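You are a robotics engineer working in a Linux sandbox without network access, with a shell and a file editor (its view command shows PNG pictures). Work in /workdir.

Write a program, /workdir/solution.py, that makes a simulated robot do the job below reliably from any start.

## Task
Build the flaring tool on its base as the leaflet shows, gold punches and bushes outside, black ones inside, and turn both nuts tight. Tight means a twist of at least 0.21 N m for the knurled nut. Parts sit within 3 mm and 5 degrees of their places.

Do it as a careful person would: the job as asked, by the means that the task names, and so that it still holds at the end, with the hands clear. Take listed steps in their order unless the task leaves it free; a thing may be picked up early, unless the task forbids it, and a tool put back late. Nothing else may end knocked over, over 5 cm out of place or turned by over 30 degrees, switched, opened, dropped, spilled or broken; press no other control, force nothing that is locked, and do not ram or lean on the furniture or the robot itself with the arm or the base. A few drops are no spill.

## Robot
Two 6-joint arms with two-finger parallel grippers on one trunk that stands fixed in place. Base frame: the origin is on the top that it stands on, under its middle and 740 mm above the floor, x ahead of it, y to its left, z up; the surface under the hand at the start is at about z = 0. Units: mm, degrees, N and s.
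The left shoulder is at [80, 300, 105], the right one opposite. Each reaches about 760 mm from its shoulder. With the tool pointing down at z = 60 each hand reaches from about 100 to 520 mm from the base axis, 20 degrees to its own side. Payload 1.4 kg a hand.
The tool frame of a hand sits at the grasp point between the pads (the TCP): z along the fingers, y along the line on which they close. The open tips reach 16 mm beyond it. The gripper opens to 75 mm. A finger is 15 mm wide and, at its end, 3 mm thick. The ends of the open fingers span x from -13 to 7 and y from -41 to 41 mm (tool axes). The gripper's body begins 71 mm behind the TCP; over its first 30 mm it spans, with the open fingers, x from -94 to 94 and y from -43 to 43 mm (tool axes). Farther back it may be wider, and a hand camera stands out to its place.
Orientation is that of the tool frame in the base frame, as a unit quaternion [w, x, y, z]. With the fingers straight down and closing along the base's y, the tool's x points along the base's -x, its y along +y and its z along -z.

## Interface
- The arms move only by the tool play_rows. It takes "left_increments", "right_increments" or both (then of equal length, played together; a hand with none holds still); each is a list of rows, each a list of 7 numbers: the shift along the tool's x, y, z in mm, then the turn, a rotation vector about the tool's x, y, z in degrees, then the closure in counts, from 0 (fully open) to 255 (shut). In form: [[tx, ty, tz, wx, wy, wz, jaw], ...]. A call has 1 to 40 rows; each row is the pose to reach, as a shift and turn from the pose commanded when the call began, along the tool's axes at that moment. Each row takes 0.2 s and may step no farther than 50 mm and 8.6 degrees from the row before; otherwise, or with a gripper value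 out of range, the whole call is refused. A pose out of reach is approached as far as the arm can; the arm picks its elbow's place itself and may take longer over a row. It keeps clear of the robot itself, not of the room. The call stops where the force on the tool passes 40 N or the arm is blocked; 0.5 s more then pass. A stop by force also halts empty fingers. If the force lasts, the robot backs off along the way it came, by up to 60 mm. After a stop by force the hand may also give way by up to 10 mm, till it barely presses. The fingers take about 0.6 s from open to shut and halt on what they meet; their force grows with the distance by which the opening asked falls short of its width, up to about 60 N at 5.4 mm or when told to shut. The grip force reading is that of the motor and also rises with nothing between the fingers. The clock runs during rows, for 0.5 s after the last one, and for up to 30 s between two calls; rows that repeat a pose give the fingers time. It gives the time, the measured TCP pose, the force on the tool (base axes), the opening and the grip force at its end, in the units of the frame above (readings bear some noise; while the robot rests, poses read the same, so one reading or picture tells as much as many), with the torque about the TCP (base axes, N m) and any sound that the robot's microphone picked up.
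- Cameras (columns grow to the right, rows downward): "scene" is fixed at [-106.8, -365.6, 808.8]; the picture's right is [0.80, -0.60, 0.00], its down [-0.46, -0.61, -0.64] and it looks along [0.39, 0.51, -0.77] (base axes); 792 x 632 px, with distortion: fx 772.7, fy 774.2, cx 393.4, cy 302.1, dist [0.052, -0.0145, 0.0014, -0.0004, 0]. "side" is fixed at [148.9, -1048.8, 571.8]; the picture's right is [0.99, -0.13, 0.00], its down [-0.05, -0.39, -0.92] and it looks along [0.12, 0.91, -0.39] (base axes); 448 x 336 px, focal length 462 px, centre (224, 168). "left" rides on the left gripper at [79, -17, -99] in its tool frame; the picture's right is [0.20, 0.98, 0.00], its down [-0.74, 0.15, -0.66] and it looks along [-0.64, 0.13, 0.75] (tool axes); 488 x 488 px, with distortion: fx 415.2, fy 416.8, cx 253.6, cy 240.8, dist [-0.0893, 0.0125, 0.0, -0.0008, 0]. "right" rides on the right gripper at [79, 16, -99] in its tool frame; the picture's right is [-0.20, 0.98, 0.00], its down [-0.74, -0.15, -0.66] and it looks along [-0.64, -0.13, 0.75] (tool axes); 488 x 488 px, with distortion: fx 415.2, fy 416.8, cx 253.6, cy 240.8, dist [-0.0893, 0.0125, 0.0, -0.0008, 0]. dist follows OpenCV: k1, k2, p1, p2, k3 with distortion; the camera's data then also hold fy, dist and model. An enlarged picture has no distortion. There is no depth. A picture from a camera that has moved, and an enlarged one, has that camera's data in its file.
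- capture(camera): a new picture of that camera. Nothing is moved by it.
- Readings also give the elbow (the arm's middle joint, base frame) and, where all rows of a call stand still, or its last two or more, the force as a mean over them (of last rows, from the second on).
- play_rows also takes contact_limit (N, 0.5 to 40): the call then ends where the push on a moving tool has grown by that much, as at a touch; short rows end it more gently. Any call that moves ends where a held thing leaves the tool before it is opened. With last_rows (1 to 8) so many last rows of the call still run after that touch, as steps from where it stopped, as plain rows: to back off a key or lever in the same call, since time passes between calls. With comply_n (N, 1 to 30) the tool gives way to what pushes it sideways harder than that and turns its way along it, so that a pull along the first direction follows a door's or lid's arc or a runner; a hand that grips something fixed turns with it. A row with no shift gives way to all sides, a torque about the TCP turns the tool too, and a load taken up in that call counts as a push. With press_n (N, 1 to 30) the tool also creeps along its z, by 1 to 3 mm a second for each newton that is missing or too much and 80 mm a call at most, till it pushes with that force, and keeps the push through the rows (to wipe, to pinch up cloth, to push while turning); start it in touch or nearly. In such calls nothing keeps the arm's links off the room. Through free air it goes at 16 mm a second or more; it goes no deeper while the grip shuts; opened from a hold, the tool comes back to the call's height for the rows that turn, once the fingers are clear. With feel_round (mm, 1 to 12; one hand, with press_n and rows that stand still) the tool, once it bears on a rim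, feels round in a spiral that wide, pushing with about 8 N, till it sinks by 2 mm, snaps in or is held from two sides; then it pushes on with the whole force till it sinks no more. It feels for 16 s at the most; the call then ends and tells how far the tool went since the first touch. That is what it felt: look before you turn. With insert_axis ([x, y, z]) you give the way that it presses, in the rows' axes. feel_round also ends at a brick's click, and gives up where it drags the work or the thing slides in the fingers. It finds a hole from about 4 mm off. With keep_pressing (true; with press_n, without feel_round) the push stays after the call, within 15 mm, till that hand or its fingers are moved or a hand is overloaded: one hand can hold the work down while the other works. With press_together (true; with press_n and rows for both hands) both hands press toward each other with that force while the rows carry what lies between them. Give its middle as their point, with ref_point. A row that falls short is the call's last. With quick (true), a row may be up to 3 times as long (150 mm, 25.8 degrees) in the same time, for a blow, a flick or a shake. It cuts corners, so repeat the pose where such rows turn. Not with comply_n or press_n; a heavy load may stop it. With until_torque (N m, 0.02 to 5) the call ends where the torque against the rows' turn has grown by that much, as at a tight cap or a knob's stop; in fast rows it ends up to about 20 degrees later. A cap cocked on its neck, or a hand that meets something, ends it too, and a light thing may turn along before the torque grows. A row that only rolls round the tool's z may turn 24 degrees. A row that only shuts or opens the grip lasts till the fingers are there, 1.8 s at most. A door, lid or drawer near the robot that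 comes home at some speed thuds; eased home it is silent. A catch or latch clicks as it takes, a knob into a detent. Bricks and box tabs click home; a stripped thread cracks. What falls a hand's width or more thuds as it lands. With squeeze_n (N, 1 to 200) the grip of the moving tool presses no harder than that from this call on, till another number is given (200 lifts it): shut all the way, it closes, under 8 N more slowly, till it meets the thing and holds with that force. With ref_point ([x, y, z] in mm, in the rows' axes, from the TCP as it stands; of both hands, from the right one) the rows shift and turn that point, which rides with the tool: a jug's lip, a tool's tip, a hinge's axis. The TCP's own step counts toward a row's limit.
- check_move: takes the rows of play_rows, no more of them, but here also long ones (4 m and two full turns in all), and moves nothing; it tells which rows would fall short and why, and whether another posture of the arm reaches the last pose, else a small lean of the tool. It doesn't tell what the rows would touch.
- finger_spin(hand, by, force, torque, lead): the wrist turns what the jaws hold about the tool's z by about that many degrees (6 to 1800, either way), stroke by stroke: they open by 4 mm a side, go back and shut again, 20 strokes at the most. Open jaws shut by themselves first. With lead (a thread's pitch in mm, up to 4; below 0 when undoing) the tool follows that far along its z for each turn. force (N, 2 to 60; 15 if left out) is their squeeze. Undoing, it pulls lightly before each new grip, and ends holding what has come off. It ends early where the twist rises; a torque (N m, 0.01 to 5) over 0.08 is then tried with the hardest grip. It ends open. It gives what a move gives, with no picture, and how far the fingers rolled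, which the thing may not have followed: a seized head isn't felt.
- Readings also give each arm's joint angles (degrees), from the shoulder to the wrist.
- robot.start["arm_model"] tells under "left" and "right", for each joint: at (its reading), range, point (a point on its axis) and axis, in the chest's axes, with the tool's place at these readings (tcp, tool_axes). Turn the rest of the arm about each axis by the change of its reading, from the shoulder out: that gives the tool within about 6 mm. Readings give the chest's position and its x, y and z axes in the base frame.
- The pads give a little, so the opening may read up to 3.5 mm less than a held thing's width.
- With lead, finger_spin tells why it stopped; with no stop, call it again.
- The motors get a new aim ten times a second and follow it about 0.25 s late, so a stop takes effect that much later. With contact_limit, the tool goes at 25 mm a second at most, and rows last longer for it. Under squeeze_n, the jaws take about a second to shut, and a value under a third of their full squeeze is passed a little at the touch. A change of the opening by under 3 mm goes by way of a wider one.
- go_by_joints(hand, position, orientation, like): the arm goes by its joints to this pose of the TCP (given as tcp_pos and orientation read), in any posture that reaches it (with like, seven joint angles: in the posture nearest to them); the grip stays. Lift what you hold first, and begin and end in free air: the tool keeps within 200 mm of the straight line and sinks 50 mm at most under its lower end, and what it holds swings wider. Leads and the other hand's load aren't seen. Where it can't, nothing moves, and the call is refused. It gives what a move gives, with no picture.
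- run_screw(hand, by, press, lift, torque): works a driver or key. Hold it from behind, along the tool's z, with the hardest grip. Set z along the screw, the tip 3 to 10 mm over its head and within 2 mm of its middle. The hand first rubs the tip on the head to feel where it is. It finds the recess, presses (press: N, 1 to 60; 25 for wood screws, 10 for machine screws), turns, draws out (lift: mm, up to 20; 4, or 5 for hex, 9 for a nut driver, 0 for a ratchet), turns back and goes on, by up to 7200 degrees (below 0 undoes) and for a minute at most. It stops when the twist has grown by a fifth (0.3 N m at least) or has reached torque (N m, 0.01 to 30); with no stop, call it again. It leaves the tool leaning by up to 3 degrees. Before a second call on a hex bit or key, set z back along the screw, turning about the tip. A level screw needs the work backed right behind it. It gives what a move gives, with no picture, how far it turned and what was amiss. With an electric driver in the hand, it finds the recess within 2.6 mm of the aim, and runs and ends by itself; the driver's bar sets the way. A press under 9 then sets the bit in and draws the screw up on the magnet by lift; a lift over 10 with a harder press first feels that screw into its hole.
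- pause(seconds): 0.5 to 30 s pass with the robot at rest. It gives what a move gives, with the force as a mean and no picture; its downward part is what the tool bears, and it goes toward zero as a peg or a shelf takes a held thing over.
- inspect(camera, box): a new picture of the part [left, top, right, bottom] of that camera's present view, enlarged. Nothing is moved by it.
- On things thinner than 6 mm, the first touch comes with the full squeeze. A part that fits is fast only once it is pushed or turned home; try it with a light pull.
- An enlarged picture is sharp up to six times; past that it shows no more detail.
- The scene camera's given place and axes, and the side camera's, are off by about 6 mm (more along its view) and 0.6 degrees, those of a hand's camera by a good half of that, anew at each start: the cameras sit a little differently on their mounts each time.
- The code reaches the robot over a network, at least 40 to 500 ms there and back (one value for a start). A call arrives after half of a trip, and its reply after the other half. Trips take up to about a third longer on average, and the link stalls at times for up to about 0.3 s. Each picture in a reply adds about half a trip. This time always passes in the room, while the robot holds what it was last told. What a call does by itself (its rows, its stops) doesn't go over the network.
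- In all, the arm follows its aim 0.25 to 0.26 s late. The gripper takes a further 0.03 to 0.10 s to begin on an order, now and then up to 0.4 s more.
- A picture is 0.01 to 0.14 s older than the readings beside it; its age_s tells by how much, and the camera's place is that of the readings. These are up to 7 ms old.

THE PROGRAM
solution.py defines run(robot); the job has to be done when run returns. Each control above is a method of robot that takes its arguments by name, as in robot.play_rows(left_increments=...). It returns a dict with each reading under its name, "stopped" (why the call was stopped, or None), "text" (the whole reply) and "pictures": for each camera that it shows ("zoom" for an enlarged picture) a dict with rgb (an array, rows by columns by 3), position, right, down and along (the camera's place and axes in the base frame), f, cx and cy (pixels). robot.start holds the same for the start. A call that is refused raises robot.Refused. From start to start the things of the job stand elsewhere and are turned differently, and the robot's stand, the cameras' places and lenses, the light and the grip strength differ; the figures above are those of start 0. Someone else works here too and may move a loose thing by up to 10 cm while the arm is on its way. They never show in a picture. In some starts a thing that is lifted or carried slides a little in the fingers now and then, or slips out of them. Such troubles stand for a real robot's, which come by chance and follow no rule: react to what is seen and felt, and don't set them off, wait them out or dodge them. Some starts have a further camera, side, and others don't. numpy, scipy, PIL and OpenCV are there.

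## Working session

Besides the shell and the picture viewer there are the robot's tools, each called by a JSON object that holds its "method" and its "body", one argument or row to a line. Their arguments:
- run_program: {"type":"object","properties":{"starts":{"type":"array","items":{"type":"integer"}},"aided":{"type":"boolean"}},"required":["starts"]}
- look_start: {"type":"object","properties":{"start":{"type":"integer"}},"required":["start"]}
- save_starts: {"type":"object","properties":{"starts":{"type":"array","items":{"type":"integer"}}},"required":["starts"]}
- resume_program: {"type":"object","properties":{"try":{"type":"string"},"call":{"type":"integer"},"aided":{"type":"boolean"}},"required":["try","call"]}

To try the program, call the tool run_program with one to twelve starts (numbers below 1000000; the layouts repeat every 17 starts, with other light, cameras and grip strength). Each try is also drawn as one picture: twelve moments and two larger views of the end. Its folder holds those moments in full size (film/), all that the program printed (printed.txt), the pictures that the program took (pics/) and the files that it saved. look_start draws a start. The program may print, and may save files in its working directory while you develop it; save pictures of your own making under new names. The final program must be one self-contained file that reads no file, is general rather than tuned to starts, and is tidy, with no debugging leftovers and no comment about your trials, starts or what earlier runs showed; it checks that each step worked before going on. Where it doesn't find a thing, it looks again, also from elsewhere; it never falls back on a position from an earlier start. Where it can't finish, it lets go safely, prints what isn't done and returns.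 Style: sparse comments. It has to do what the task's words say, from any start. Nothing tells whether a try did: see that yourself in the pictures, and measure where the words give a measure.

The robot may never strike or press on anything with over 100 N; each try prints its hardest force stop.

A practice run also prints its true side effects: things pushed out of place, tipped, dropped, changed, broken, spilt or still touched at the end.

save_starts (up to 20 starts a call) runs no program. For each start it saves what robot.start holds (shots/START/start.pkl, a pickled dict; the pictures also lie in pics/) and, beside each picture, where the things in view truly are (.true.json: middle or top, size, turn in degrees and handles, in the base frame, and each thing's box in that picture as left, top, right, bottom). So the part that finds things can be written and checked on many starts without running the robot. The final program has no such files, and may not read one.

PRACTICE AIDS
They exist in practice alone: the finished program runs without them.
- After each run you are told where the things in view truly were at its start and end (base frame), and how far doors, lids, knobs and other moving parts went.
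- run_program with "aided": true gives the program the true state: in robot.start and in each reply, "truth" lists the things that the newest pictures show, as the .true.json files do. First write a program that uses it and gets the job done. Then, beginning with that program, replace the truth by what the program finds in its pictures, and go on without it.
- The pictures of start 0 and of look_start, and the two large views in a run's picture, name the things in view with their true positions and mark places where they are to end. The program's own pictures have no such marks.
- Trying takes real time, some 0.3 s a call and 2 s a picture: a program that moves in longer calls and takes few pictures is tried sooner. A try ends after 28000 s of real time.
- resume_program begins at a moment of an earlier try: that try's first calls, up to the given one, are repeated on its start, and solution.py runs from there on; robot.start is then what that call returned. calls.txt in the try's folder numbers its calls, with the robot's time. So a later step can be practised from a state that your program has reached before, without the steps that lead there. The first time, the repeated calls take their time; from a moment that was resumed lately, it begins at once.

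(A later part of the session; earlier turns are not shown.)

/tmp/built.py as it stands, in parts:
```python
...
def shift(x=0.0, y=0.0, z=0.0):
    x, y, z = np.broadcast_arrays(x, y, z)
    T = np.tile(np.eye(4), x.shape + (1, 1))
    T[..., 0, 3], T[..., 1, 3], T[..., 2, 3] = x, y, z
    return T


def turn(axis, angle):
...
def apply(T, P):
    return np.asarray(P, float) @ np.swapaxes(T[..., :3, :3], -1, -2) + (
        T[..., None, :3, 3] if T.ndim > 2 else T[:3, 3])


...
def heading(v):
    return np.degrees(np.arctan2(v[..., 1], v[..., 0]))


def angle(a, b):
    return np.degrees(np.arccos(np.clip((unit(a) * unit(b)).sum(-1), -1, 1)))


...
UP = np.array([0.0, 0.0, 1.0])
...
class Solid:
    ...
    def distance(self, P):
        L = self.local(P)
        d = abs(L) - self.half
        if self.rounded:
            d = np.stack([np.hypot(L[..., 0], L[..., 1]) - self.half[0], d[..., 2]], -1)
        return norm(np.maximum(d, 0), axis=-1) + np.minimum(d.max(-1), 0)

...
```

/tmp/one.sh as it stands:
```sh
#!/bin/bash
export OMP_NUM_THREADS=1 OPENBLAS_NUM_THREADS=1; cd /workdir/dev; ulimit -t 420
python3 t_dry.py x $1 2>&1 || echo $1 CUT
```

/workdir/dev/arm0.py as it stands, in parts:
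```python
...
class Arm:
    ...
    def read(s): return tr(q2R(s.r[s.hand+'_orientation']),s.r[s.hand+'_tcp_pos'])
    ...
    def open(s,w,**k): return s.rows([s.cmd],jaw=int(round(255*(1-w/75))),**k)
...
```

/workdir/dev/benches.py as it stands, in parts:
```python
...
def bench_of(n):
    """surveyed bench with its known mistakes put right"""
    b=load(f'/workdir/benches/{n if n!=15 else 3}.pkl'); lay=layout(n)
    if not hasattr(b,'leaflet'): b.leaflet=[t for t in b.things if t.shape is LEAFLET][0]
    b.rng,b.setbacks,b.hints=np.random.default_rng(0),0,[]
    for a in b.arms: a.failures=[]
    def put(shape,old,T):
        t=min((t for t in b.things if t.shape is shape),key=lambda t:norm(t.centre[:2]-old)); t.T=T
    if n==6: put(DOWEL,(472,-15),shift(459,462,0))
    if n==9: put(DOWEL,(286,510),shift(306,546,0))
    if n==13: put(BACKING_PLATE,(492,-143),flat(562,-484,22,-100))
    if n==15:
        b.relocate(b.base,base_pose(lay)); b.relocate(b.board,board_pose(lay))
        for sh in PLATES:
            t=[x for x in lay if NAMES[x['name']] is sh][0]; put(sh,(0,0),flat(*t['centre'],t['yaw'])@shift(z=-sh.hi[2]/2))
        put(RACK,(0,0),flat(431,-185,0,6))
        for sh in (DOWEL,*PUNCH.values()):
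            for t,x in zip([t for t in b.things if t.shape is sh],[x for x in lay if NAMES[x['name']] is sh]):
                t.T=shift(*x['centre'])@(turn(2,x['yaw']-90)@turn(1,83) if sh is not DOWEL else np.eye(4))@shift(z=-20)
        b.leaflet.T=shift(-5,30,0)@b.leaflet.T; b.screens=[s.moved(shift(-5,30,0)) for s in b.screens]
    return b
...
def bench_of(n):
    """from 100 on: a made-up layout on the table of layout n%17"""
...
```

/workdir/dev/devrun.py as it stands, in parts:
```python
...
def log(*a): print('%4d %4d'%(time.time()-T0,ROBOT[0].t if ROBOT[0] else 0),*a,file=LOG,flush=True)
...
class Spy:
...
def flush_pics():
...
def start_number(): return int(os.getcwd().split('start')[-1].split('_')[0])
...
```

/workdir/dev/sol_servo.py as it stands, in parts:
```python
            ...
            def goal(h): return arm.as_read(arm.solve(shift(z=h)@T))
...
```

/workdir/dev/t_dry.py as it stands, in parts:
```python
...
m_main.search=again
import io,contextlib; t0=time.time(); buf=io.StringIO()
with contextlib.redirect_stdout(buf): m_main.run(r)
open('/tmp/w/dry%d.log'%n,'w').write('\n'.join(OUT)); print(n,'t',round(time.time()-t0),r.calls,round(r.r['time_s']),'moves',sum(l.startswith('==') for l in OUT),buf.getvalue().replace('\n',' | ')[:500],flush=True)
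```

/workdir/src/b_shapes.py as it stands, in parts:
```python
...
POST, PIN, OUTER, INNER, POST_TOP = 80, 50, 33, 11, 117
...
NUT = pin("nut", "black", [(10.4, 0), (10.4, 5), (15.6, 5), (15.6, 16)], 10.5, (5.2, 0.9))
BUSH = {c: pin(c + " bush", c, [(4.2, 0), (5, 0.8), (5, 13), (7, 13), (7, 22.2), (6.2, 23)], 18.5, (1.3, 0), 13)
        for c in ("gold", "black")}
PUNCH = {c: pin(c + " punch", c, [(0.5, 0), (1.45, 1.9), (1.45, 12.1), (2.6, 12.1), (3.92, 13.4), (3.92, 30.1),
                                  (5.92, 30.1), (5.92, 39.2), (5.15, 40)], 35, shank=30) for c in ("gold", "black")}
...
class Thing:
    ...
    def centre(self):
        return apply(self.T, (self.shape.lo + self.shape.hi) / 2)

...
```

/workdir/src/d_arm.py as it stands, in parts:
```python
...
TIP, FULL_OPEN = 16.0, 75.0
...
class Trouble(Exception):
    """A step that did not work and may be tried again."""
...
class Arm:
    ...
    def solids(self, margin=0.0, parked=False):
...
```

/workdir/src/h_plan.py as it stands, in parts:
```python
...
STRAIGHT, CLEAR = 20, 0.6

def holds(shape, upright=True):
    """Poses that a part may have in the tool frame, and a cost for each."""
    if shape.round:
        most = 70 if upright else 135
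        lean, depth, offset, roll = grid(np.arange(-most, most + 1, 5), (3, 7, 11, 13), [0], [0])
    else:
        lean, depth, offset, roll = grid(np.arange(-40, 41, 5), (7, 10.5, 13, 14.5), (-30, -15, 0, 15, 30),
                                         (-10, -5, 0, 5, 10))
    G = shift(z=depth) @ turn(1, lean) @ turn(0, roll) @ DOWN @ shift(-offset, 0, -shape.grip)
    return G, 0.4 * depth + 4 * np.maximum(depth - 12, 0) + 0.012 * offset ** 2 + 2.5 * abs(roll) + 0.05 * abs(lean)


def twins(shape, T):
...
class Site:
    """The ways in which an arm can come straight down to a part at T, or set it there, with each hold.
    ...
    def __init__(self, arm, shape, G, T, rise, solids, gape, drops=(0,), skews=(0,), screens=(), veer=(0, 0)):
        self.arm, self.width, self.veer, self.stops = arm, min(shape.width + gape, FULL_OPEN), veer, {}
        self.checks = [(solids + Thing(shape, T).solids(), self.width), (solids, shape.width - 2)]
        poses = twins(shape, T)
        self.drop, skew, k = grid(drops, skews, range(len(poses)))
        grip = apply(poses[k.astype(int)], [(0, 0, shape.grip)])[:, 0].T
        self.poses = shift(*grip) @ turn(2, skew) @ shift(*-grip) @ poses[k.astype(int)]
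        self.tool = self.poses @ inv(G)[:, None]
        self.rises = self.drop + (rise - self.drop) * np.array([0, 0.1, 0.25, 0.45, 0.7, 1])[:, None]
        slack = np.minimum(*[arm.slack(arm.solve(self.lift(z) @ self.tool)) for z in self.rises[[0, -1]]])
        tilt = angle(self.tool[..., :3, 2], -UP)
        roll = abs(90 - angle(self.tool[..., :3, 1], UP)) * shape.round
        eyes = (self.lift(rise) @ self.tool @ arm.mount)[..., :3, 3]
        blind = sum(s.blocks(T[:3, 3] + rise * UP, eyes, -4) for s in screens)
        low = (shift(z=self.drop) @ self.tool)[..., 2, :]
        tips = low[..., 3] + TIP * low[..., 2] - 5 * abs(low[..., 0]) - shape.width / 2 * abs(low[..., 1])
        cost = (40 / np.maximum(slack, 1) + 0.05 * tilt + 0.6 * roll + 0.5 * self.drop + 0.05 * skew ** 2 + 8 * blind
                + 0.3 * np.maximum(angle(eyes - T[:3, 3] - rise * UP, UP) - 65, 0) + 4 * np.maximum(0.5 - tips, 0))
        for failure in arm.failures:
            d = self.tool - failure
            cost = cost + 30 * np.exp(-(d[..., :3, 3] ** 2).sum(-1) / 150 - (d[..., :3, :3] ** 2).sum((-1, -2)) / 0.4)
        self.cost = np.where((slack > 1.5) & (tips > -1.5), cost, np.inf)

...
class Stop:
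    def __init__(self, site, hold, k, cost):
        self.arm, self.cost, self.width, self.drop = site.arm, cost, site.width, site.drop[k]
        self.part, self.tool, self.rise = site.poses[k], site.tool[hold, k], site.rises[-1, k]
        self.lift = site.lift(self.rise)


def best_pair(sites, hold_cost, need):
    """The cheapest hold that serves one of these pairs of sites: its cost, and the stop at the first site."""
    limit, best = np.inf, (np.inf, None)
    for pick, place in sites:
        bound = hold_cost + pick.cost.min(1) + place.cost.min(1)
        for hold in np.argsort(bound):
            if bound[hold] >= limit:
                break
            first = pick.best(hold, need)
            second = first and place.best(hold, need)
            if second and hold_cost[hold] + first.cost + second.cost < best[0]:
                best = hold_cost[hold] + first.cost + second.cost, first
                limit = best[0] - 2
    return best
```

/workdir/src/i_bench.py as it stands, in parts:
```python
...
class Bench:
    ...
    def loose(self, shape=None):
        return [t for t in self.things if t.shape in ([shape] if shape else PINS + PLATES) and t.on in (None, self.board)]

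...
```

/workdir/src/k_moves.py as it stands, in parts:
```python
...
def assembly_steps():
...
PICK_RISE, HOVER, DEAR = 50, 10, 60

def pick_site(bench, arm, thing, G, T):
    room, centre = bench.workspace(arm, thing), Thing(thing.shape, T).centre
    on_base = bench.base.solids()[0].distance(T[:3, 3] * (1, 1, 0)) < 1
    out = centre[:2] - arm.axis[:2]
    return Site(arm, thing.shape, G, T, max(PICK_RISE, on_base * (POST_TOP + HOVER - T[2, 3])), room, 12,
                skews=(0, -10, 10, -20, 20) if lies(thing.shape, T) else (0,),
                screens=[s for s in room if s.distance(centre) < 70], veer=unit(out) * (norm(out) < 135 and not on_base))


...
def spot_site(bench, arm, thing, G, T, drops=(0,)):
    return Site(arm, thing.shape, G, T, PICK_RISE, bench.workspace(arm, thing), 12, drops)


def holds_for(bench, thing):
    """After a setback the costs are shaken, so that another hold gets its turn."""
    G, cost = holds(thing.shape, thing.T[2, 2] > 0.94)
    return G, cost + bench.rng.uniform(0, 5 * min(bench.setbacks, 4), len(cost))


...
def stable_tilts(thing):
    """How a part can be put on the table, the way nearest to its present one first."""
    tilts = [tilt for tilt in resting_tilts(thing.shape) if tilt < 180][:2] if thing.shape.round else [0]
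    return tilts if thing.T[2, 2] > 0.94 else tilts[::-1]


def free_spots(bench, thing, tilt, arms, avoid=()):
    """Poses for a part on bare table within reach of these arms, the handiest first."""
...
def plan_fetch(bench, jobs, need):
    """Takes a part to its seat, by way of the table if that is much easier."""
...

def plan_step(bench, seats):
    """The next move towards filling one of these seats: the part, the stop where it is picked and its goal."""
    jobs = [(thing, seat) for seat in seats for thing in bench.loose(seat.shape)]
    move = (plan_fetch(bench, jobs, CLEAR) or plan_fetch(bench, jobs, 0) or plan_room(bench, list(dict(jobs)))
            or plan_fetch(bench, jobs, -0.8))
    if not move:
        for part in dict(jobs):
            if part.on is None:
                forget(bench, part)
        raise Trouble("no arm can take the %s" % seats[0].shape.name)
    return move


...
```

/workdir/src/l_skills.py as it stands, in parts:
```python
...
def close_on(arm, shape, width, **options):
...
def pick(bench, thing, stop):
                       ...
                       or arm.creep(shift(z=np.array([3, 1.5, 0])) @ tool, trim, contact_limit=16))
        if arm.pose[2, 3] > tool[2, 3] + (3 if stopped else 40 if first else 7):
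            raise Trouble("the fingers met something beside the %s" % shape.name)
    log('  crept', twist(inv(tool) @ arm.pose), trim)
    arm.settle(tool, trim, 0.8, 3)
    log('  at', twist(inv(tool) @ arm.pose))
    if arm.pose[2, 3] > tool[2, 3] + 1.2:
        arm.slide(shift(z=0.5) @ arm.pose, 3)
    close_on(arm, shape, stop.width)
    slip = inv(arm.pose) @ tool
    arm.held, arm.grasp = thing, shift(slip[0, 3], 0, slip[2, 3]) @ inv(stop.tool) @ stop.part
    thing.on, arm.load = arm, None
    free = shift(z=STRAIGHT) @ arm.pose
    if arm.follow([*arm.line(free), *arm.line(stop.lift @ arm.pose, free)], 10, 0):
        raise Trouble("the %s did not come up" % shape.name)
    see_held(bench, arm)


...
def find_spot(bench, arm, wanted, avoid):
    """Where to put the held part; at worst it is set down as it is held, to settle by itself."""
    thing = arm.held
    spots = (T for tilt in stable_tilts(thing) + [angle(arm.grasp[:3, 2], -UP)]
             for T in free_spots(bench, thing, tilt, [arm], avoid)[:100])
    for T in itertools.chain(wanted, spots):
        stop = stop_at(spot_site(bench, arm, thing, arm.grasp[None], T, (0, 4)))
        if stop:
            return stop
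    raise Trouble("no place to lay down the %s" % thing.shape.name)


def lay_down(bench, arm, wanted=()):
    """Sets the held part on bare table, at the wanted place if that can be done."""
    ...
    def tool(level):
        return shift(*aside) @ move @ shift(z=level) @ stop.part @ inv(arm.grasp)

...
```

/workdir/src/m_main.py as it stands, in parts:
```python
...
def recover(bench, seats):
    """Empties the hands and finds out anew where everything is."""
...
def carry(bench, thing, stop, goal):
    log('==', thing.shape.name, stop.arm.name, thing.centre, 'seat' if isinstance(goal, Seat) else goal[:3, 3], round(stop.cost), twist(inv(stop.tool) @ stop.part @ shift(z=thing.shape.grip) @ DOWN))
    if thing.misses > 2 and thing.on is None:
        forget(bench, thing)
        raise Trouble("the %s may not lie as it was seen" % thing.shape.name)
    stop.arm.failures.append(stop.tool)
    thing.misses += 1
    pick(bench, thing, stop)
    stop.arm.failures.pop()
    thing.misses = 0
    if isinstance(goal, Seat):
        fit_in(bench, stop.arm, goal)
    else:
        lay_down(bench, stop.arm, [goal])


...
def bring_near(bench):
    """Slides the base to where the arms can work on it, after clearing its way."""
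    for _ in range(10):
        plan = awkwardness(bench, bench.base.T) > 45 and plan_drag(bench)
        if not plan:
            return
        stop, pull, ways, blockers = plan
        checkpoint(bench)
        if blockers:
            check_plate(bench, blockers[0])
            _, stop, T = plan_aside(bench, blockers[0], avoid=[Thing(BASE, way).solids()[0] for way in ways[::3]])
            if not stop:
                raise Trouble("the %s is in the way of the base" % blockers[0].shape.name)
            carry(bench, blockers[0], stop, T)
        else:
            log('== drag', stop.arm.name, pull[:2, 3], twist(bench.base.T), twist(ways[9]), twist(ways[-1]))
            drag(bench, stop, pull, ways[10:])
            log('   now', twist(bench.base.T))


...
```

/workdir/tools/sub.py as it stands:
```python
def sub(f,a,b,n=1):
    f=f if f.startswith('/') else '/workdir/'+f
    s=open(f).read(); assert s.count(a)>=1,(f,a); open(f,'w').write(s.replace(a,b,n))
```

```bash
cd /workdir; grep -n "holds(" src/*.py dev/*.py | grep -v built; PYTHONPATH=tools python3 - <<'EOF'
from sub import sub
sub('src/h_plan.py', '''def holds(shape, upright=True):
    """Poses that a part may have in the tool frame, and a cost for each."""
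    if shape.round:
        most = 70 if upright else 135
        lean,''', '''def holds(shape, most=70):
    """Poses that a part may have in the tool frame, and a cost for each; a turned part leans by most at the most."""
    if shape.round:
        lean,''')
sub('src/h_plan.py', '''    return G, 0.4 * depth + 4 * np.maximum(depth - 12, 0) + 0.012 * offset ** 2 + 2.5 * abs(roll) + 0.05 * abs(lean)

''', '''    return G, (0.4 * depth + 4 * np.maximum(depth - 12, 0) + 0.012 * offset ** 2 + 2.5 * abs(roll) + 0.05 * abs(lean)
               + np.maximum(abs(lean) - 150, 0))


def other_grips(shape):
    """Copies of a turned shape that are taken by the middle of one of its barrels."""
    for _, _, radius, low, high in shape.barrels:
        if radius > 3:
            other = copy.copy(shape)
            other.grip, other.width = (low + high) / 2, radius + shape.width / 2
            yield other

''')
sub('src/h_plan.py', '''        self.arm, self.width, self.veer, self.stops = arm, min(shape.width + gape, FULL_OPEN), veer, {}
''', '''        self.arm, self.shape, self.width, self.veer, self.stops = arm, shape, min(shape.width + gape, FULL_OPEN), veer, {}
''')
sub('src/h_plan.py', '''        self.arm, self.cost, self.width, self.drop = site.arm, cost, site.width, site.drop[k]
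''', '''        self.arm, self.shape, self.cost, self.width, self.drop = site.arm, site.shape, cost, site.width, site.drop[k]
''')
sub('src/k_moves.py', '''def pick_site(bench, arm, thing, G, T):
    room, centre''', '''def pick_site(bench, arm, thing, G, T, grip=None, gape=12):
    room, centre''')
sub('src/k_moves.py', '''    return Site(arm, thing.shape, G, T, max(PICK_RISE, on_base * (POST_TOP + HOVER - T[2, 3])), room, 12,''',
'''    return Site(arm, grip or thing.shape, G, T, max(PICK_RISE, on_base * (POST_TOP + HOVER - T[2, 3])), room, gape,''')
sub('src/k_moves.py', '''holds(thing.shape, thing.T[2, 2] > 0.94)''', '''holds(thing.shape, 70 if thing.T[2, 2] > 0.94 else 135)''')
sub('src/k_moves.py', '''def plan_step(bench, seats):''', '''def plan_rescue(bench, parts):
    """Any hold at all that brings one of these parts out to where it can be laid down."""
    parts = [thing for thing in parts if thing.shape.round and thing.staged < 6]
    for gape, need in ((12, CLEAR), (8, 0), (6, -0.8)):
        found = []
        for thing, arm in itertools.product(parts, bench.arms):
            for grip in (thing.shape, *other_grips(thing.shape)):
                G, cost = holds(grip, 180)
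                site = pick_site(bench, arm, thing, G, thing.T, grip, gape)
                found.append((*best_pair([(site,)], cost, need), thing))
        _, stop, thing = min(found, key=lambda f: f[0], default=(0, None, None))
        if stop:
            return thing, stop, None
    return None


def plan_step(bench, seats):''')
sub('src/k_moves.py', '''            or plan_fetch(bench, jobs, -0.8))
''', '''            or plan_fetch(bench, jobs, -0.8) or plan_rescue(bench, list(dict(jobs))))
''')
sub('src/h_plan.py', '''def best_pair(sites, hold_cost, need):
    """The cheapest hold that serves one of these pairs of sites: its cost, and the stop at the first site."""
    limit, best = np.inf, (np.inf, None)
    for pick, place in sites:
        bound = hold_cost + pick.cost.min(1) + place.cost.min(1)
        for hold in np.argsort(bound):
            if bound[hold] >= limit:
                break
            first = pick.best(hold, need)
            second = first and place.best(hold, need)
            if second and hold_cost[hold] + first.cost + second.cost < best[0]:
                best = hold_cost[hold] + first.cost + second.cost, first
                limit = best[0] - 2
    return best''', '''def best_hold(choices, hold_cost, need):
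    """The cheapest hold that serves all the sites of one of these choices: its cost, and the stop at the first site."""
    best = np.inf, None
    for sites in choices:
        bound = hold_cost + sum(site.cost.min(1) for site in sites)
        for hold in np.argsort(bound):
            if bound[hold] >= best[0] - 2:
                break
            if all(site.best(hold, need) for site in sites):
                cost = hold_cost[hold] + sum(site.best(hold, need).cost for site in sites)
                if cost < best[0]:
                    best = cost, sites[0].best(hold, need)
    return best''')
s=open('src/k_moves.py').read().replace('best_pair','best_hold'); open('src/k_moves.py','w').write(s)
sub('src/l_skills.py', '''    close_on(arm, shape, stop.width)
    slip''', '''    close_on(arm, stop.shape, stop.width)
    slip''')
sub('src/l_skills.py', '''    """Where to put the held part; at worst it is set down as it is held, to settle by itself."""
    thing = arm.held
    spots = (T for tilt in stable_tilts(thing) + [angle(arm.grasp[:3, 2], -UP)]
             for T in''', '''    """Where to put the held part; at worst it is set down on an edge, to settle by itself."""
    thing, lean = arm.held, angle(arm.grasp[:3, 2], -UP)
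    spots = (T for tilt in stable_tilts(thing) + [lean - 25] * (lean > 110) + [lean]
             for T in''')
sub('src/m_main.py', '''        lay_down(bench, stop.arm, [goal])
''', '''        lay_down(bench, stop.arm, [] if goal is None else [goal])
''')
sub('src/m_main.py', '''else goal[:3, 3], round''', '''else None if goal is None else goal[:3, 3], round''')
sub('src/m_main.py', '''            if not stop:
                raise Trouble("the %s is in the way of the base" % blockers[0].shape.name)
            carry(bench, blockers[0], stop, T)
''', '''            move = (blockers[0], stop, T) if stop else plan_rescue(bench, blockers)
            if not move:
                raise Trouble("the %s is in the way of the base" % blockers[0].shape.name)
            carry(bench, *move)
''')
EOF
grep -n "best_pair" -r dev/*.py tools | grep -v built; grep -n "def resting_tilts" -A16 src/g_find.py; grep -n "def find_pins" -B2 -A60 src/g_find.py; cat dev/devrun.py | head -60
```

```text
src/h_plan.py:9:def holds(shape, upright=True):
src/k_moves.py:56:    G, cost = holds(thing.shape, thing.T[2, 2] > 0.94)
src/k_moves.py:97:    H, next_cost = holds(thing.shape)
src/k_moves.py:188:    G, cost = holds(GUIDE)
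dev/t_58b.py:6:G,cost=holds(thing.shape,False)
173:def resting_tilts(shape):
174-    if shape in PUNCH.values():
175-        return 83, 180
176-    if shape in BUSH.values():
177-        return 0, 82, 90, 180
178-    return (0, 90, 180) if shape is NUT else (0, 90)
179-
180-
181-def pin_guesses(view, shape, blob, corner, supports):
182-    """Poses of a turned part whose silhouette best matches a blob, with how well they do."""
183-    v, u = np.nonzero(blob)
184-    uv = np.array([u.mean(), v.mean()]) + corner
185-    middle = (shape.lo + shape.hi) / 2
186-    near = [s for s in supports if min(s.distance(view.ground(uv, z)) for z in (10, 40)) < 22]
187-    levels = {0} | {round(s.T[2, 3] + s.extent[2]) for s in near}
188-    stances = [(tilt, level, 0.1 * (tilt == 180)) for tilt in resting_tilts(shape) for level in levels]
189-    stances += [(0, level - shape.shank, 0.05) for level in levels if 0 < shape.shank < level]
228-
229-
230:def find_pins(view, shapes, known):
231-    """The turned parts of these shapes that a view shows besides the known things, each with its worth."""
232-    others, found = solids_of(known), []
233-    supports = supports_among(known)
234-    bores = [rod(apply(t.T, (x, y, z - 1)), apply(t.T, (x, y, z)), r + 2) for t in known for x, y, z, r, _ in t.shape.holes]
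235-    for colour in sorted({shape.colour for shape in shapes}):
236-        alike = [t for t in known if t.shape.colour == colour or t.shape.round or t.shape is LEAFLET]
237-        covered = solids_of(alike) + bores + solids_of(t for t in known if t.shape is BASE)[1:]
238-        blank = view.paint([Solid(s.T, s.half + 2, s.rounded).corners() for s in covered])
239-        for blob, corner, at in blobs(view, colour, blank):
240-            if not ((TABLE[:, 0] < at[:2]) & (at[:2] < TABLE[:, 1])).all():
241-                continue
242-            fits = [(0.0, None)]
243-            for shape in (s for s in PINS if s.colour == colour):
244-                for overlap, T in pin_guesses(view, shape, blob, corner, supports):
245-                    lying = lies(shape, T)
246-                    fit = Fit(view, [Thing(shape, T)], (4, 4, 1, 1 + 2 * lying, 1 + 2 * lying, 8), others, reach=2,
247-                              search=6, tries=spins(UP, 8 * lying, 4), keep=2 - lying)
248-                    if fit.support > 0.45 and seen_share(view, Thing(shape, fit.T), others) > 0.6:
249-                        fits.append((fit.score + fit.support / 2 + overlap / 2, Thing(shape, fit.T)))
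250-            worth, thing = max(fits, key=lambda f: f[0])
251-            thing and log('      pin', thing.shape.name, thing.centre, round(worth, 2), 'tilt', round(angle(thing.T[:3, 2], UP)), round(heading(thing.T[:3, 2])))
252-            if worth > 0.75 and thing.shape in shapes:
253-                found.append((worth, thing))
254-    return found
255-
256-
257-def fit_tumbled(view, thing, others):
258-    """The pose of a turned part in a close view, however it may have come to rest."""
259-    shape = thing.shape
260-    poses = [shift(*thing.centre) @ turn(2, yaw) @ turn(1, tilt) @ shift(z=-shape.hi[2] / 2) for tilt in range(0, 181, 30)
261-             for yaw in np.arange(0, 360, 360 / (1 + int(11 * np.sin(np.radians(tilt)))))]
262-    return max((Fit(view, [Thing(shape, T)], (6, 6, 6, 15, 15, 15), others, reach=4, search=14, keep=1) for T in poses),
263-               key=lambda fit: fit.score * (fit.count > 60))
"""dev only: logging of fits and moves, truth seeding"""
import sys,os,time,traceback; sys.path[:0]=['/workdir/dev','/workdir/src']
from truth import *
import c_vision
from draw import draw
np.set_printoptions(linewidth=200,suppress=True,precision=1)
LOG=open('log.txt','a'); T0=time.time(); N=[0]; ROBOT=[None]
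def log(*a): print('%4d %4d'%(time.time()-T0,ROBOT[0].t if ROBOT[0] else 0),*a,file=LOG,flush=True)
CAP=[4500]
class Spy:
    def __init__(s,r): s.r=r; s.start=r.start; s.Refused=r.Refused; s.t=0; s.n=int(os.environ.get('N0',0)); ROBOT[0]=s; s.views=[]
    def __getattr__(s,k):
        f=getattr(s.r,k)
        def g(**kw):
            if time.time()-T0>CAP[0]: raise TimeoutError('dev cap')
            o=f(**kw); s.n+=1; s.t=o.get('time_s',s.t)
            if o.get('stopped'): log('   STOP',k,s.n,o['stopped'])
            if k=='finger_spin' or 'sound' in o.get('text','').lower() or any(w in o.get('text','') for w in('click','thud','crack','slid','left the','out of reach','short')): log('   TEXT',s.n,' | '.join(l for l in o['text'].split('\n') if not l.startswith(('left_','right_','chest','time_s')))[:400],o.get('left_joint angles'),o.get('right_joint angles'))
            return o
        return g
PEND=[]
def flush_pics():
    views=[]
    for f in PEND:
        if not any(f.view.rgb is v.rgb for v in views): views.append(f.view)
    for v in views:
        os.makedirs('fits',exist_ok=True); n=getattr(v,'number',0)
        cv2.imwrite('fits/%04d.jpg'%n,draw(v,PEND,1.5 if v.size[0]<600 else 1,mask=False),[1,85])
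        d={k:x for k,x in vars(v).items() if k not in('tone','fields','shades','arm','rgb','mask')}
        with open('fits/%04d.pkl'%n,'wb') as o: _P(o).dump((d,cv2.imencode('.png',v.rgb)[1],[f.args for f in PEND if f.view.rgb is v.rgb]))
    PEND.clear()
def load_fits(f):
    d,png,args=load(f); v=c_vision.View.__new__(c_vision.View); vars(v).update(d); v.rgb=cv2.imdecode(png,1)
    v.tone=cv2.GaussianBlur(16*np.sqrt(v.rgb.astype(np.float32)+8),(0,0),0.7); v.mask=cv2.imdecode(args[0][0],0); return v,[a[1:] for a in args]
_init=c_vision.Fit.__init__; _vinit=c_vision.View.__init__
def vinit(s,*a,**k):
    flush_pics(); _vinit(s,*a,**k); s.number=ROBOT[0].n if ROBOT[0] else 0
def init(s,view,things,*a,**k):
    if not QUIET[0]: s.args=(cv2.imencode('.png',view.mask)[1],[Thing(t.shape,t.T) for t in things],a,k)
    _init(s,view,things,*a,**k)
    if not QUIET[0]:
        if PEND and PEND[-1].view.rgb is not view.rgb: flush_pics()
        PEND.append(s)
        log('   fit#%d %-13s sup %.2f sc %.2f n %d'%(getattr(view,'number',0),getattr(things[0].shape,'name','tips'),s.support,s.score,s.count),s.x,np.sqrt(np.diag(s.covariance))[:3].round(2))
QUIET=[False]
c_vision.Fit.__init__=init; c_vision.View.__init__=vinit
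def start_number(): return int(os.getcwd().split('start')[-1].split('_')[0])
import builtins; builtins.log=log
def seed(bench):
    from b_shapes import BOARD,BASE,RACK,Thing,BOARD_STOCK
    L=layout(start_number()); B=board_pose(L)
    bench.board=Thing(BOARD,B); bench.base=Thing(BASE,base_pose(L)); bench.things=[bench.board,bench.base]
    bench.things+=[Thing(sh,B@shift(x,y,z),bench.board) for sh,x,y,z in BOARD_STOCK]
    for t in L:
        sh=NAMES[t['name']]
        if sh in (DOWEL,DIE_PLATE,PUNCH_PLATE,BACKING_PLATE): bench.things.append(Thing(sh,flat(*t['centre'],t['yaw'])@shift(z=-sh.hi[2]/2)))
        if sh is BACKING_PLATE:
            for s in (-1,1):
                T=flat(*t['centre'][:2],0,t['yaw'])@shift(y=90*s)
                if T[0,3]<t['centre'][0]: bench.things.append(Thing(RACK,T@turn(2,90)))
```

```bash
cd /workdir; cat > dev/t_rescue.py <<'EOF'
from benches import *
from l_skills import *
builtins.log=lambda *a:0
def inject(b,shape,x,y,tilt,yaw=0):
    t=[t for t in b.things if t.shape is shape][0]; R=turn(2,yaw)@turn(1,tilt); mid=apply(R,(shape.lo+shape.hi)/2)
    t.T=shift(x-mid[0],y-mid[1],-apply(R,shape.hull)[:,2].min())@R; t.on=None; return t
cases={'a':(16,PUNCH['black'],603,483,180,0),'b':(12,PUNCH['black'],561,131,83,20),'c':(3,BUSH['gold'],330,-120,180,0),'d':(3,NUT,330,-120,180,0),'e':(3,PUNCH['gold'],330,-120,180,0),'f':(12,PUNCH['black'],561,131,83,110)}
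n,shape,*at=cases[sys.argv[2]]; b=bench_of(n)
for a in b.arms: a.snags=[]
t=inject(b,shape,*at); print(sys.argv[2],b.limits,[ (s.shape.name,round(min(x.distance(t.centre) for x in s.solids()))) for s in b.things if s is not t and min(x.distance(t.centre) for x in s.solids())<60])
seats=[s for st in assembly_steps() for s in st if s.shape is shape][:1]
for k in range(3):
    t0=time.time(); jobs=[(t,seats[0])]
    m=plan_fetch(b,jobs,CLEAR) or plan_fetch(b,jobs,0) or plan_fetch(b,jobs,-.8); how='fetch'
    t1=time.time()
    if not m: m=plan_rescue(b,[t]); how='rescue'
    if not m: print('  none',round(t1-t0),round(time.time()-t1)); break
    _,stop,goal=m; arm=stop.arm; G=inv(stop.tool)@stop.part
    print(' ',how,arm.name,round(stop.cost),'grip',stop.shape.grip,stop.width,'lean',angle(G[:3,2],-UP).round(),'tilt',angle(stop.tool[:3,2],-UP).round(),type(goal).__name__,round(t1-t0),round(time.time()-t1))
    if isinstance(goal,Seat): break
    arm.held,arm.grasp=t,G; t1=time.time()
    s=find_spot(b,arm,[] if goal is None else [goal],[]); arm.held=None; t.T=s.part; t.staged+=1
    print('   spot',t.centre,'tilt',angle(t.T[:3,2],UP).round(),'tool tilt',angle(s.tool[:3,2],-UP).round(),round(time.time()-t1))
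    if 100<angle(t.T[:3,2],UP)<160: inject(b,shape,*t.centre[:2],83 if shape is not NUT else 90,heading(t.T[:3,2]))
EOF
sed -i 's/for a in b.arms: a.failures=\[\]/for a in b.arms: a.failures=[]; a.snags=[]/' dev/benches.py; cat tools/par.sh; time tools/par.sh t_rescue.py x a b c d e f
```

```text
#!/bin/bash
# par.sh script mode ids... : runs on 2 cores
export OMP_NUM_THREADS=1 OPENBLAS_NUM_THREADS=1; s=$1; m=$2; shift 2; cd /workdir/dev
printf '%s\n' "$@" | xargs -P2 -I{} python3 $s $m {} 2>&1 | sort -n -s -k1,1
a [np.int64(795), np.int64(775), 520] [('black punch', 49)]
  rescue left 10 grip 21.75 21.84 lean 145.0 tilt 35.0 NoneType 4 0
Traceback (most recent call last):
  File "/workdir/dev/t_rescue.py", line 22, in <module>
    s=find_spot(b,arm,[] if goal is None else [goal],[]); arm.held=None; t.T=s.part; t.staged+=1
  File "/workdir/src/l_skills.py", line 125, in find_spot
    spots = (T for tilt in stable_tilts(thing) + [lean - 25] * (lean > 110) + [lean]
                                                 ~~~~~~~~~~~~^~~~~~~~~~~~~~
TypeError: can't multiply sequence by non-int of type 'numpy.bool'
c [np.int64(725), np.int64(815), 520] [('rack', 2)]
  rescue right 3 grip 6.9 24.0 lean 145.0 tilt 35.0 NoneType 1 2
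Traceback (most recent call last):
  File "/workdir/dev/t_rescue.py", line 22, in <module>
    s=find_spot(b,arm,[] if goal is None else [goal],[]); arm.held=None; t.T=s.part; t.staged+=1
  File "/workdir/src/l_skills.py", line 125, in find_spot
    spots = (T for tilt in stable_tilts(thing) + [lean - 25] * (lean > 110) + [lean]
                                                 ~~~~~~~~~~~~^~~~~~~~~~~~~~
TypeError: can't multiply sequence by non-int of type 'numpy.bool'
b [np.int64(785), np.int64(665), 520] [('leaflet', 15), ('black punch', 44)]
  rescue left 9 grip 21.75 21.84 lean 110.0 tilt 27.0 NoneType 5 4
Traceback (most recent call last):
  File "/workdir/dev/t_rescue.py", line 22, in <module>
    s=find_spot(b,arm,[] if goal is None else [goal],[]); arm.held=None; t.T=s.part; t.staged+=1
  File "/workdir/src/l_skills.py", line 125, in find_spot
    spots = (T for tilt in stable_tilts(thing) + [lean - 25] * (lean > 110) + [lean]
                                                 ~~~~~~~~~~~~^~~~~~~~~~~~~~
TypeError: can't multiply sequence by non-int of type 'numpy.bool'
d [np.int64(725), np.int64(815), 520] [('rack', -2)]
  rescue right 2 grip 2.5 38.0 lean 180.0 tilt 0.0 NoneType 1 3
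Traceback (most recent call last):
  File "/workdir/dev/t_rescue.py", line 22, in <module>
    s=find_spot(b,arm,[] if goal is None else [goal],[]); arm.held=None; t.T=s.part; t.staged+=1
  File "/workdir/src/l_skills.py", line 125, in find_spot
    spots = (T for tilt in stable_tilts(thing) + [lean - 25] * (lean > 110) + [lean]
                                                 ~~~~~~~~~~~~^~~~~~~~~~~~~~
TypeError: can't multiply sequence by non-int of type 'numpy.bool'
e [np.int64(725), np.int64(815), 520] [('rack', 10)]
  rescue right 4 grip 21.75 21.84 lean 140.0 tilt 40.0 NoneType 2 2
Traceback (most recent call last):
  File "/workdir/dev/t_rescue.py", line 22, in <module>
    s=find_spot(b,arm,[] if goal is None else [goal],[]); arm.held=None; t.T=s.part; t.staged+=1
  File "/workdir/src/l_skills.py", line 125, in find_spot
    spots = (T for tilt in stable_tilts(thing) + [lean - 25] * (lean > 110) + [lean]
                                                 ~~~~~~~~~~~~^~~~~~~~~~~~~~
TypeError: can't multiply sequence by non-int of type 'numpy.bool'
f [np.int64(785), np.int64(665), 520] [('leaflet', 15), ('black punch', 44)]
  fetch left 7 grip 35 23.84 lean 60.0 tilt 23.0 Seat 1 0
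real	0m15.323s
user	0m26.484s
sys	0m1.525s
```

```bash
cd /workdir; PYTHONPATH=tools python3 - <<'EOF'
from sub import sub
sub('src/l_skills.py', '''stable_tilts(thing) + [lean - 25] * (lean > 110) + [lean]
''', '''stable_tilts(thing) + [lean - by for by in (35, 25) if lean > 120] + [lean]
''')
sub('src/h_plan.py', '''+ np.maximum(abs(lean) - 150, 0))''', '''+ 0.6 * np.maximum(abs(lean) - 135, 0))''')
EOF
sed -i "s/330,-120,180/300,-330,180/g" dev/t_rescue.py; time tools/par.sh t_rescue.py x a b c d e
```

```text
a [np.int64(795), np.int64(775), 520] [('black punch', 49)]
  rescue left 12 grip 21.75 21.84 lean 135.0 tilt 45.0 NoneType 4 0
   spot [ 224.7 -100.     9.3] tilt 100.0 tool tilt 35.0 1
  fetch right 5 grip 35 23.84 lean 65.0 tilt 18.0 Seat 1 0
b [np.int64(785), np.int64(665), 520] [('leaflet', 15), ('black punch', 44)]
  rescue left 9 grip 21.75 21.84 lean 110.0 tilt 27.0 NoneType 6 4
   spot [164.9 -67.2   4.9] tilt 83.0 tool tilt 27.0 0
  fetch right 3 grip 35 23.84 lean 65.0 tilt 18.0 Seat 1 0
c [np.int64(725), np.int64(815), 520] [('rack', 55)]
  rescue right 3 grip 6.9 24.0 lean 145.0 tilt 35.0 NoneType 3 1
   spot [ 435.4 -384.4   10.5] tilt 110.0 tool tilt 35.0 1
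  fetch right 22 grip 18.5 26.0 lean 60.0 tilt 25.0 Seat 1 0
d [np.int64(725), np.int64(815), 520] [('rack', 55)]
  rescue right 10 grip 2.5 38.0 lean 135.0 tilt 45.0 NoneType 3 1
   spot [ 386.8 -446.1   16.8] tilt 100.0 tool tilt 36.0 1
  fetch right 6 grip 10.5 43.2 lean 85.0 tilt 15.0 Seat 0 0
e [np.int64(725), np.int64(815), 520] [('rack', 56)]
  rescue right 3 grip 21.75 21.84 lean 145.0 tilt 35.0 NoneType 4 1
   spot [ 348.8 -425.    12.4] tilt 110.0 tool tilt 35.0 1
  fetch right 4 grip 35 23.84 lean 75.0 tilt 8.0 Seat 0 0
real	0m20.516s
user	0m35.401s
sys	0m1.858s
```

```bash
cd /workdir; cat dev/sol_full.py; sed -n 60,140p dev/devrun.py; ls runs/036_start108 | head -30; ls runs/036_start108/*.pkl | head -5; cat /tmp/all.sh
```

```text
import sys,os,shutil; sys.path[:0]=['/workdir/dev','/workdir/src']
from devrun import *
import m_main
RESUME_FROM=None
def run(robot):
    cover(); robot=Spy(robot)
    if RESUME_FROM: RESUME[0]='/workdir/runs/%s/state/%d.pkl'%RESUME_FROM; robot.n=RESUME_FROM[1]
    try: m_main.run(robot)
    except Exception: log(traceback.format_exc()); raise
    finally: flush_pics(); log('calls',robot.n); save_cover()
                if T[0,3]<t['centre'][0]: bench.things.append(Thing(RACK,T@turn(2,90)))
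    bench.walls=[box((600,-400,0),(900,500,300)),box((-300,max(B[1,3]+340,500),0),(900,1200,900))]
import b_shapes
SHAPES={s.name:s for s in list(vars(b_shapes).values())+list(b_shapes.BUSH.values())+list(b_shapes.PUNCH.values()) if isinstance(s,b_shapes.Shape)}
class _P(pickle.Pickler):
    def persistent_id(s,o):
        if isinstance(o,b_shapes.Shape): return o.name
        if isinstance(o,Spy): return 'robot'
class _U(pickle.Unpickler):
    def persistent_load(s,k): return ROBOT[0] if k=='robot' else SHAPES[k]
def save(o,name=None):
    os.makedirs('state',exist_ok=True)
    with open(name or 'state/%d.pkl'%ROBOT[0].n,'wb') as f: _P(f).dump(o)
def load(f): return _U(open(f,'rb')).load()
RESUME=[None]
def checkpoint(bench): flush_pics(); save(bench); log('checkpoint',ROBOT[0].n)
def resumed(bench):
    if RESUME[0]:
        b=load(RESUME[0]); b.steps=getattr(b,'steps',bench.steps); return b
    return bench
builtins.checkpoint=checkpoint; builtins.resumed=resumed
HITS=set()
def _hit(code,line):
    if '/workdir/src/' in code.co_filename: HITS.add((os.path.basename(code.co_filename),line))
    return sys.monitoring.DISABLE
def cover():
    sys.monitoring.use_tool_id(1,'cov'); sys.monitoring.register_callback(1,sys.monitoring.events.LINE,_hit); sys.monitoring.set_events(1,sys.monitoring.events.LINE)
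def save_cover(name='cover.txt'):
    import linecache
    open(name,'w').write(''.join('%s\t%s\n'%(f,linecache.getline('/workdir/src/'+f,l).strip()) for f,l in sorted(HITS)))
calls.txt
cover.txt
film
film.png
fits
log.txt
pics
printed.txt
solution.py
#!/bin/bash
seq $1 $2 | nice -n 19 xargs -P2 -n1 /tmp/one.sh > $3ls: cannot access 'runs/036_start108/*.pkl': No such file or directory
```

```bash
cd /workdir; (tools/par.sh t_dry.py x 0 1 2 3 4 5 6 7 8 9 10 11 12 13 14 15 16 > /tmp/dry_real.txt 2>&1 &); for r in 036_start108 036_start109 036_start117 036_start88; do echo $r; grep -m3 -i -E "checkpoint|CKPT|state" runs/$r/log.txt; done
```

```text
036_start108
036_start109
036_start117
036_start88
```

```bash
cd /workdir; cat > dev/sabotage.py <<'EOF'
import m_main
from m_main import *
def tip(bench,thing,tilts):
    for tilt in tilts:
        found=[]
        for arm in bench.arms:
            for grip in (thing.shape,*other_grips(thing.shape)):
                G,cost=holds(grip,180); site=pick_site(bench,arm,thing,G,thing.T,grip)
                if not np.isfinite(site.cost).any(): continue
                for T in free_spots(bench,thing,tilt,[arm])[:3]:
                    c,stop=best_hold([(site,spot_site(bench,arm,thing,G,T))],cost,CLEAR)
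                    if stop: found.append((c,stop,T)); break
        if found: break
    else: log('SABOTAGE none'); return
    c,stop,T=min(found,key=lambda f:f[0]); log('SABOTAGE',thing.shape.name,tilt,stop.shape.grip)
    try: carry(bench,thing,stop,T)
    except Trouble as e:
        log('SABOTAGE trouble',e); recover(bench,())
def flip(bench,shape):
    t=min(bench.loose(shape),key=lambda t:t.centre[0]); tip(bench,t,[90,80,70,60])
    t=[t for t in bench.loose(shape) if t.on is None]
    if t: tip(bench,t[0],[180,170,160,155,150])
    log('SABOTAGE end',[(t.centre,angle(t.T[:3,2],UP)) for t in bench.loose(shape)])
def install(shapes):
    real=m_main.bring_near; todo=list(shapes)
    def both(bench):
        real(bench)
        while todo: flip(bench,todo.pop())
    m_main.bring_near=both
EOF
cat > dev/sol_sab.py <<'EOF'
import sys,os,shutil; sys.path[:0]=['/workdir/dev','/workdir/src']
from devrun import *
import m_main,sabotage
def run(robot):
    robot=Spy(robot); sabotage.install([m_main.NUT] if start_number()%2 else [m_main.BUSH['gold']])
    try: m_main.run(robot)
    except Exception: log(traceback.format_exc()); raise
    finally: flush_pics(); log('calls',robot.n)
EOF
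sed 's/^import io,contextlib/import sabotage; sabotage.install([NUT] if n%2 else [BUSH["gold"]])\nimport io,contextlib/; s#/tmp/w/dry%d#/tmp/w/sab%d#' dev/t_dry.py > dev/t_sab.py; tools/par.sh t_sab.py x 2 3; grep -h -E "SABOT|== (gold bush|nut)" /tmp/w/sab2.log /tmp/w/sab3.log; cat /tmp/dry_real.txt
```

```text
2 t 307 736 1392 moves 26 Done: the tool is built and both nuts are tight. | 
3 t 193 720 1409 moves 25 Done: the tool is built and both nuts are tight. | 
SABOTAGE gold bush 70 18.5
== gold bush left [300.3 473.1  33.5] [380.  100.    4.7] 3 [  0.  -0.  13.  -0. -20.  -0.]
SABOTAGE gold bush 155 17.6
== gold bush right [380.  110.8   8.6] [ 380.  -425.    23.8] 14 [ -0.8  -0.   11.4   0.  120.    0. ]
SABOTAGE end [(array([307.7, 421.7,  33.5]), np.float64(0.0)), (array([ 375.8, -427.4,   13.4]), np.float64(155.0))]
== gold bush left [307.7 421.7  33.5] seat 2 [ 0.  0. 13.  0. 10.  0.]
== gold bush right [ 375.8 -427.4   13.4] [305.  -50.    5.1] 9 [ -0.   0.  11.   0. 120.  -0.]
== gold bush left [314.9 -44.3   6.7] seat 12 [-0.  0. 11.  0. 50. -0.]
== nut left [477. 341.  43.] seat 4 [-0.  0.  7. -0. 10.  0.]
== nut left [454.7 495.4  43. ] seat 3 [ 0.  0. 11. -0. 20. -0.]
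SABOTAGE nut 90 10.5
== nut left [420.2 353.   43. ] [405.  150.   15.6] 6 [  0.   0.  11.  -0. -50.  -0.]
SABOTAGE nut 180 2.5
== nut right [401.  156.9  15.6] [ 430. -375.   16.] 17 [   6.1    0.    18.1    0.  -130.    -0. ]
SABOTAGE end [(array([ 430., -375.,    8.]), np.float64(180.0)), (array([421.4, 509. ,  43. ]), np.float64(0.0))]
== gold bush left [265.  458.2  33.5] seat 2 [-0.  0. 13.  0. -0. -0.]
== gold bush left [265.4 510.2  33.5] seat 2 [ 0.  0. 13. -0. -0.  0.]
== nut left [421.4 509.   43. ] seat 3 [ 0.  0.  7.  0. 10. -0.]
== nut right [ 430. -375.    8.] None 9 [   5.7   -0.     8.7   -0.  -135.    -0. ]
== nut right [ 401.1 -431.8   16.8] seat 7 [  0.   0.   7.   0. -65.  -0.]
```

```bash
cd /workdir; cp dev/sol_sab.py solution.py; sleep 420; cat /tmp/dry_real.txt
```

```text
(no output)
```

```bash
cd /workdir; ls -lt /tmp/w/dry*.log | head -20; ps aux | grep t_dry | head; sleep 120; cat /tmp/dry_real.txt
```

```text
-rw-r--r-- 1 agent agent 11291 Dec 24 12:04 /tmp/w/dry13.log
-rw-r--r-- 1 agent agent 10561 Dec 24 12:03 /tmp/w/dry12.log
-rw-r--r-- 1 agent agent 10803 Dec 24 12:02 /tmp/w/dry11.log
-rw-r--r-- 1 agent agent 10571 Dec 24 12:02 /tmp/w/dry10.log
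-rw-r--r-- 1 agent agent 10562 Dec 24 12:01 /tmp/w/dry9.log
-rw-r--r-- 1 agent agent 11127 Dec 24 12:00 /tmp/w/dry7.log
-rw-r--r-- 1 agent agent 10840 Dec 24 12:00 /tmp/w/dry8.log
-rw-r--r-- 1 agent agent 10315 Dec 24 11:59 /tmp/w/dry6.log
-rw-r--r-- 1 agent agent 11109 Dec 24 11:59 /tmp/w/dry5.log
-rw-r--r-- 1 agent agent 10623 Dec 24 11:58 /tmp/w/dry4.log
-rw-r--r-- 1 agent agent 11110 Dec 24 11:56 /tmp/w/dry2.log
-rw-r--r-- 1 agent agent 10704 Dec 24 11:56 /tmp/w/dry3.log
-rw-r--r-- 1 agent agent 11054 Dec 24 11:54 /tmp/w/dry1.log
-rw-r--r-- 1 agent agent 10359 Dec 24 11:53 /tmp/w/dry0.log
-rw-r--r-- 1 agent agent 10673 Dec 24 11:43 /tmp/w/dry152.log
-rw-r--r-- 1 agent agent 10561 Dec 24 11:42 /tmp/w/dry150.log
-rw-r--r-- 1 agent agent 11055 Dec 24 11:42 /tmp/w/dry149.log
-rw-r--r-- 1 agent agent  8075 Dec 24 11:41 /tmp/w/dry147.log
-rw-r--r-- 1 agent agent  1198 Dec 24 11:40 /tmp/w/dry148.log
-rw-r--r-- 1 agent agent 10539 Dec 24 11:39 /tmp/w/dry146.log
agent    13062  0.0  0.1   5260  4208 ?        S    11:51   0:00 /bin/bash tools/par.sh t_dry.py x 0 1 2 3 4 5 6 7 8 9 10 11 12 13 14 15 16
agent    13067  0.0  0.0   3660  2416 ?        S    11:51   0:00 xargs -P2 -I{} python3 t_dry.py x {}
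agent    13150  0.0  0.0   4320  2672 ?        S    12:04   0:00 grep t_dry
0 t 81 638 1192 moves 20 Done: the tool is built and both nuts are tight. | 
1 t 139 686 1323 moves 23 Done: the tool is built and both nuts are tight. | 
2 t 191 683 1282 moves 23 Done: the tool is built and both nuts are tight. | 
3 t 125 669 1310 moves 22 Done: the tool is built and both nuts are tight. | 
4 t 121 658 1256 moves 21 Done: the tool is built and both nuts are tight. | 
5 t 158 689 1340 moves 23 Done: the tool is built and both nuts are tight. | 
6 t 64 638 1203 moves 20 Done: the tool is built and both nuts are tight. | 
7 t 101 694 1303 moves 23 Done: the tool is built and both nuts are tight. | 
8 t 58 667 1283 moves 22 Done: the tool is built and both nuts are tight. | 
9 t 70 657 1257 moves 21 Done: the tool is built and both nuts are tight. | 
10 t 87 648 1213 moves 21 Done: the tool is built and both nuts are tight. | 
11 t 68 670 1251 moves 22 Done: the tool is built and both nuts are tight. | 
12 t 65 654 1248 moves 21 Done: the tool is built and both nuts are tight. | 
13 t 81 700 1341 moves 24 Done: the tool is built and both nuts are tight. | 
14 t 86 652 1212 moves 21 Done: the tool is built and both nuts are tight. | 
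15 t 87 707 1391 moves 24 Done: the tool is built and both nuts are tight. | 
16 t 57 650 1213 moves 21 Done: the tool is built and both nuts are tight. | 
```

```bash
cd /workdir; (nice -n 19 tools/par.sh t_dry.py x 111 121 123 129 144 147 148 > /tmp/dry_dead.txt 2>&1 &); head -3 solution.py
```

```text
import sys,os,shutil; sys.path[:0]=['/workdir/dev','/workdir/src']
from devrun import *
import m_main,sabotage
```

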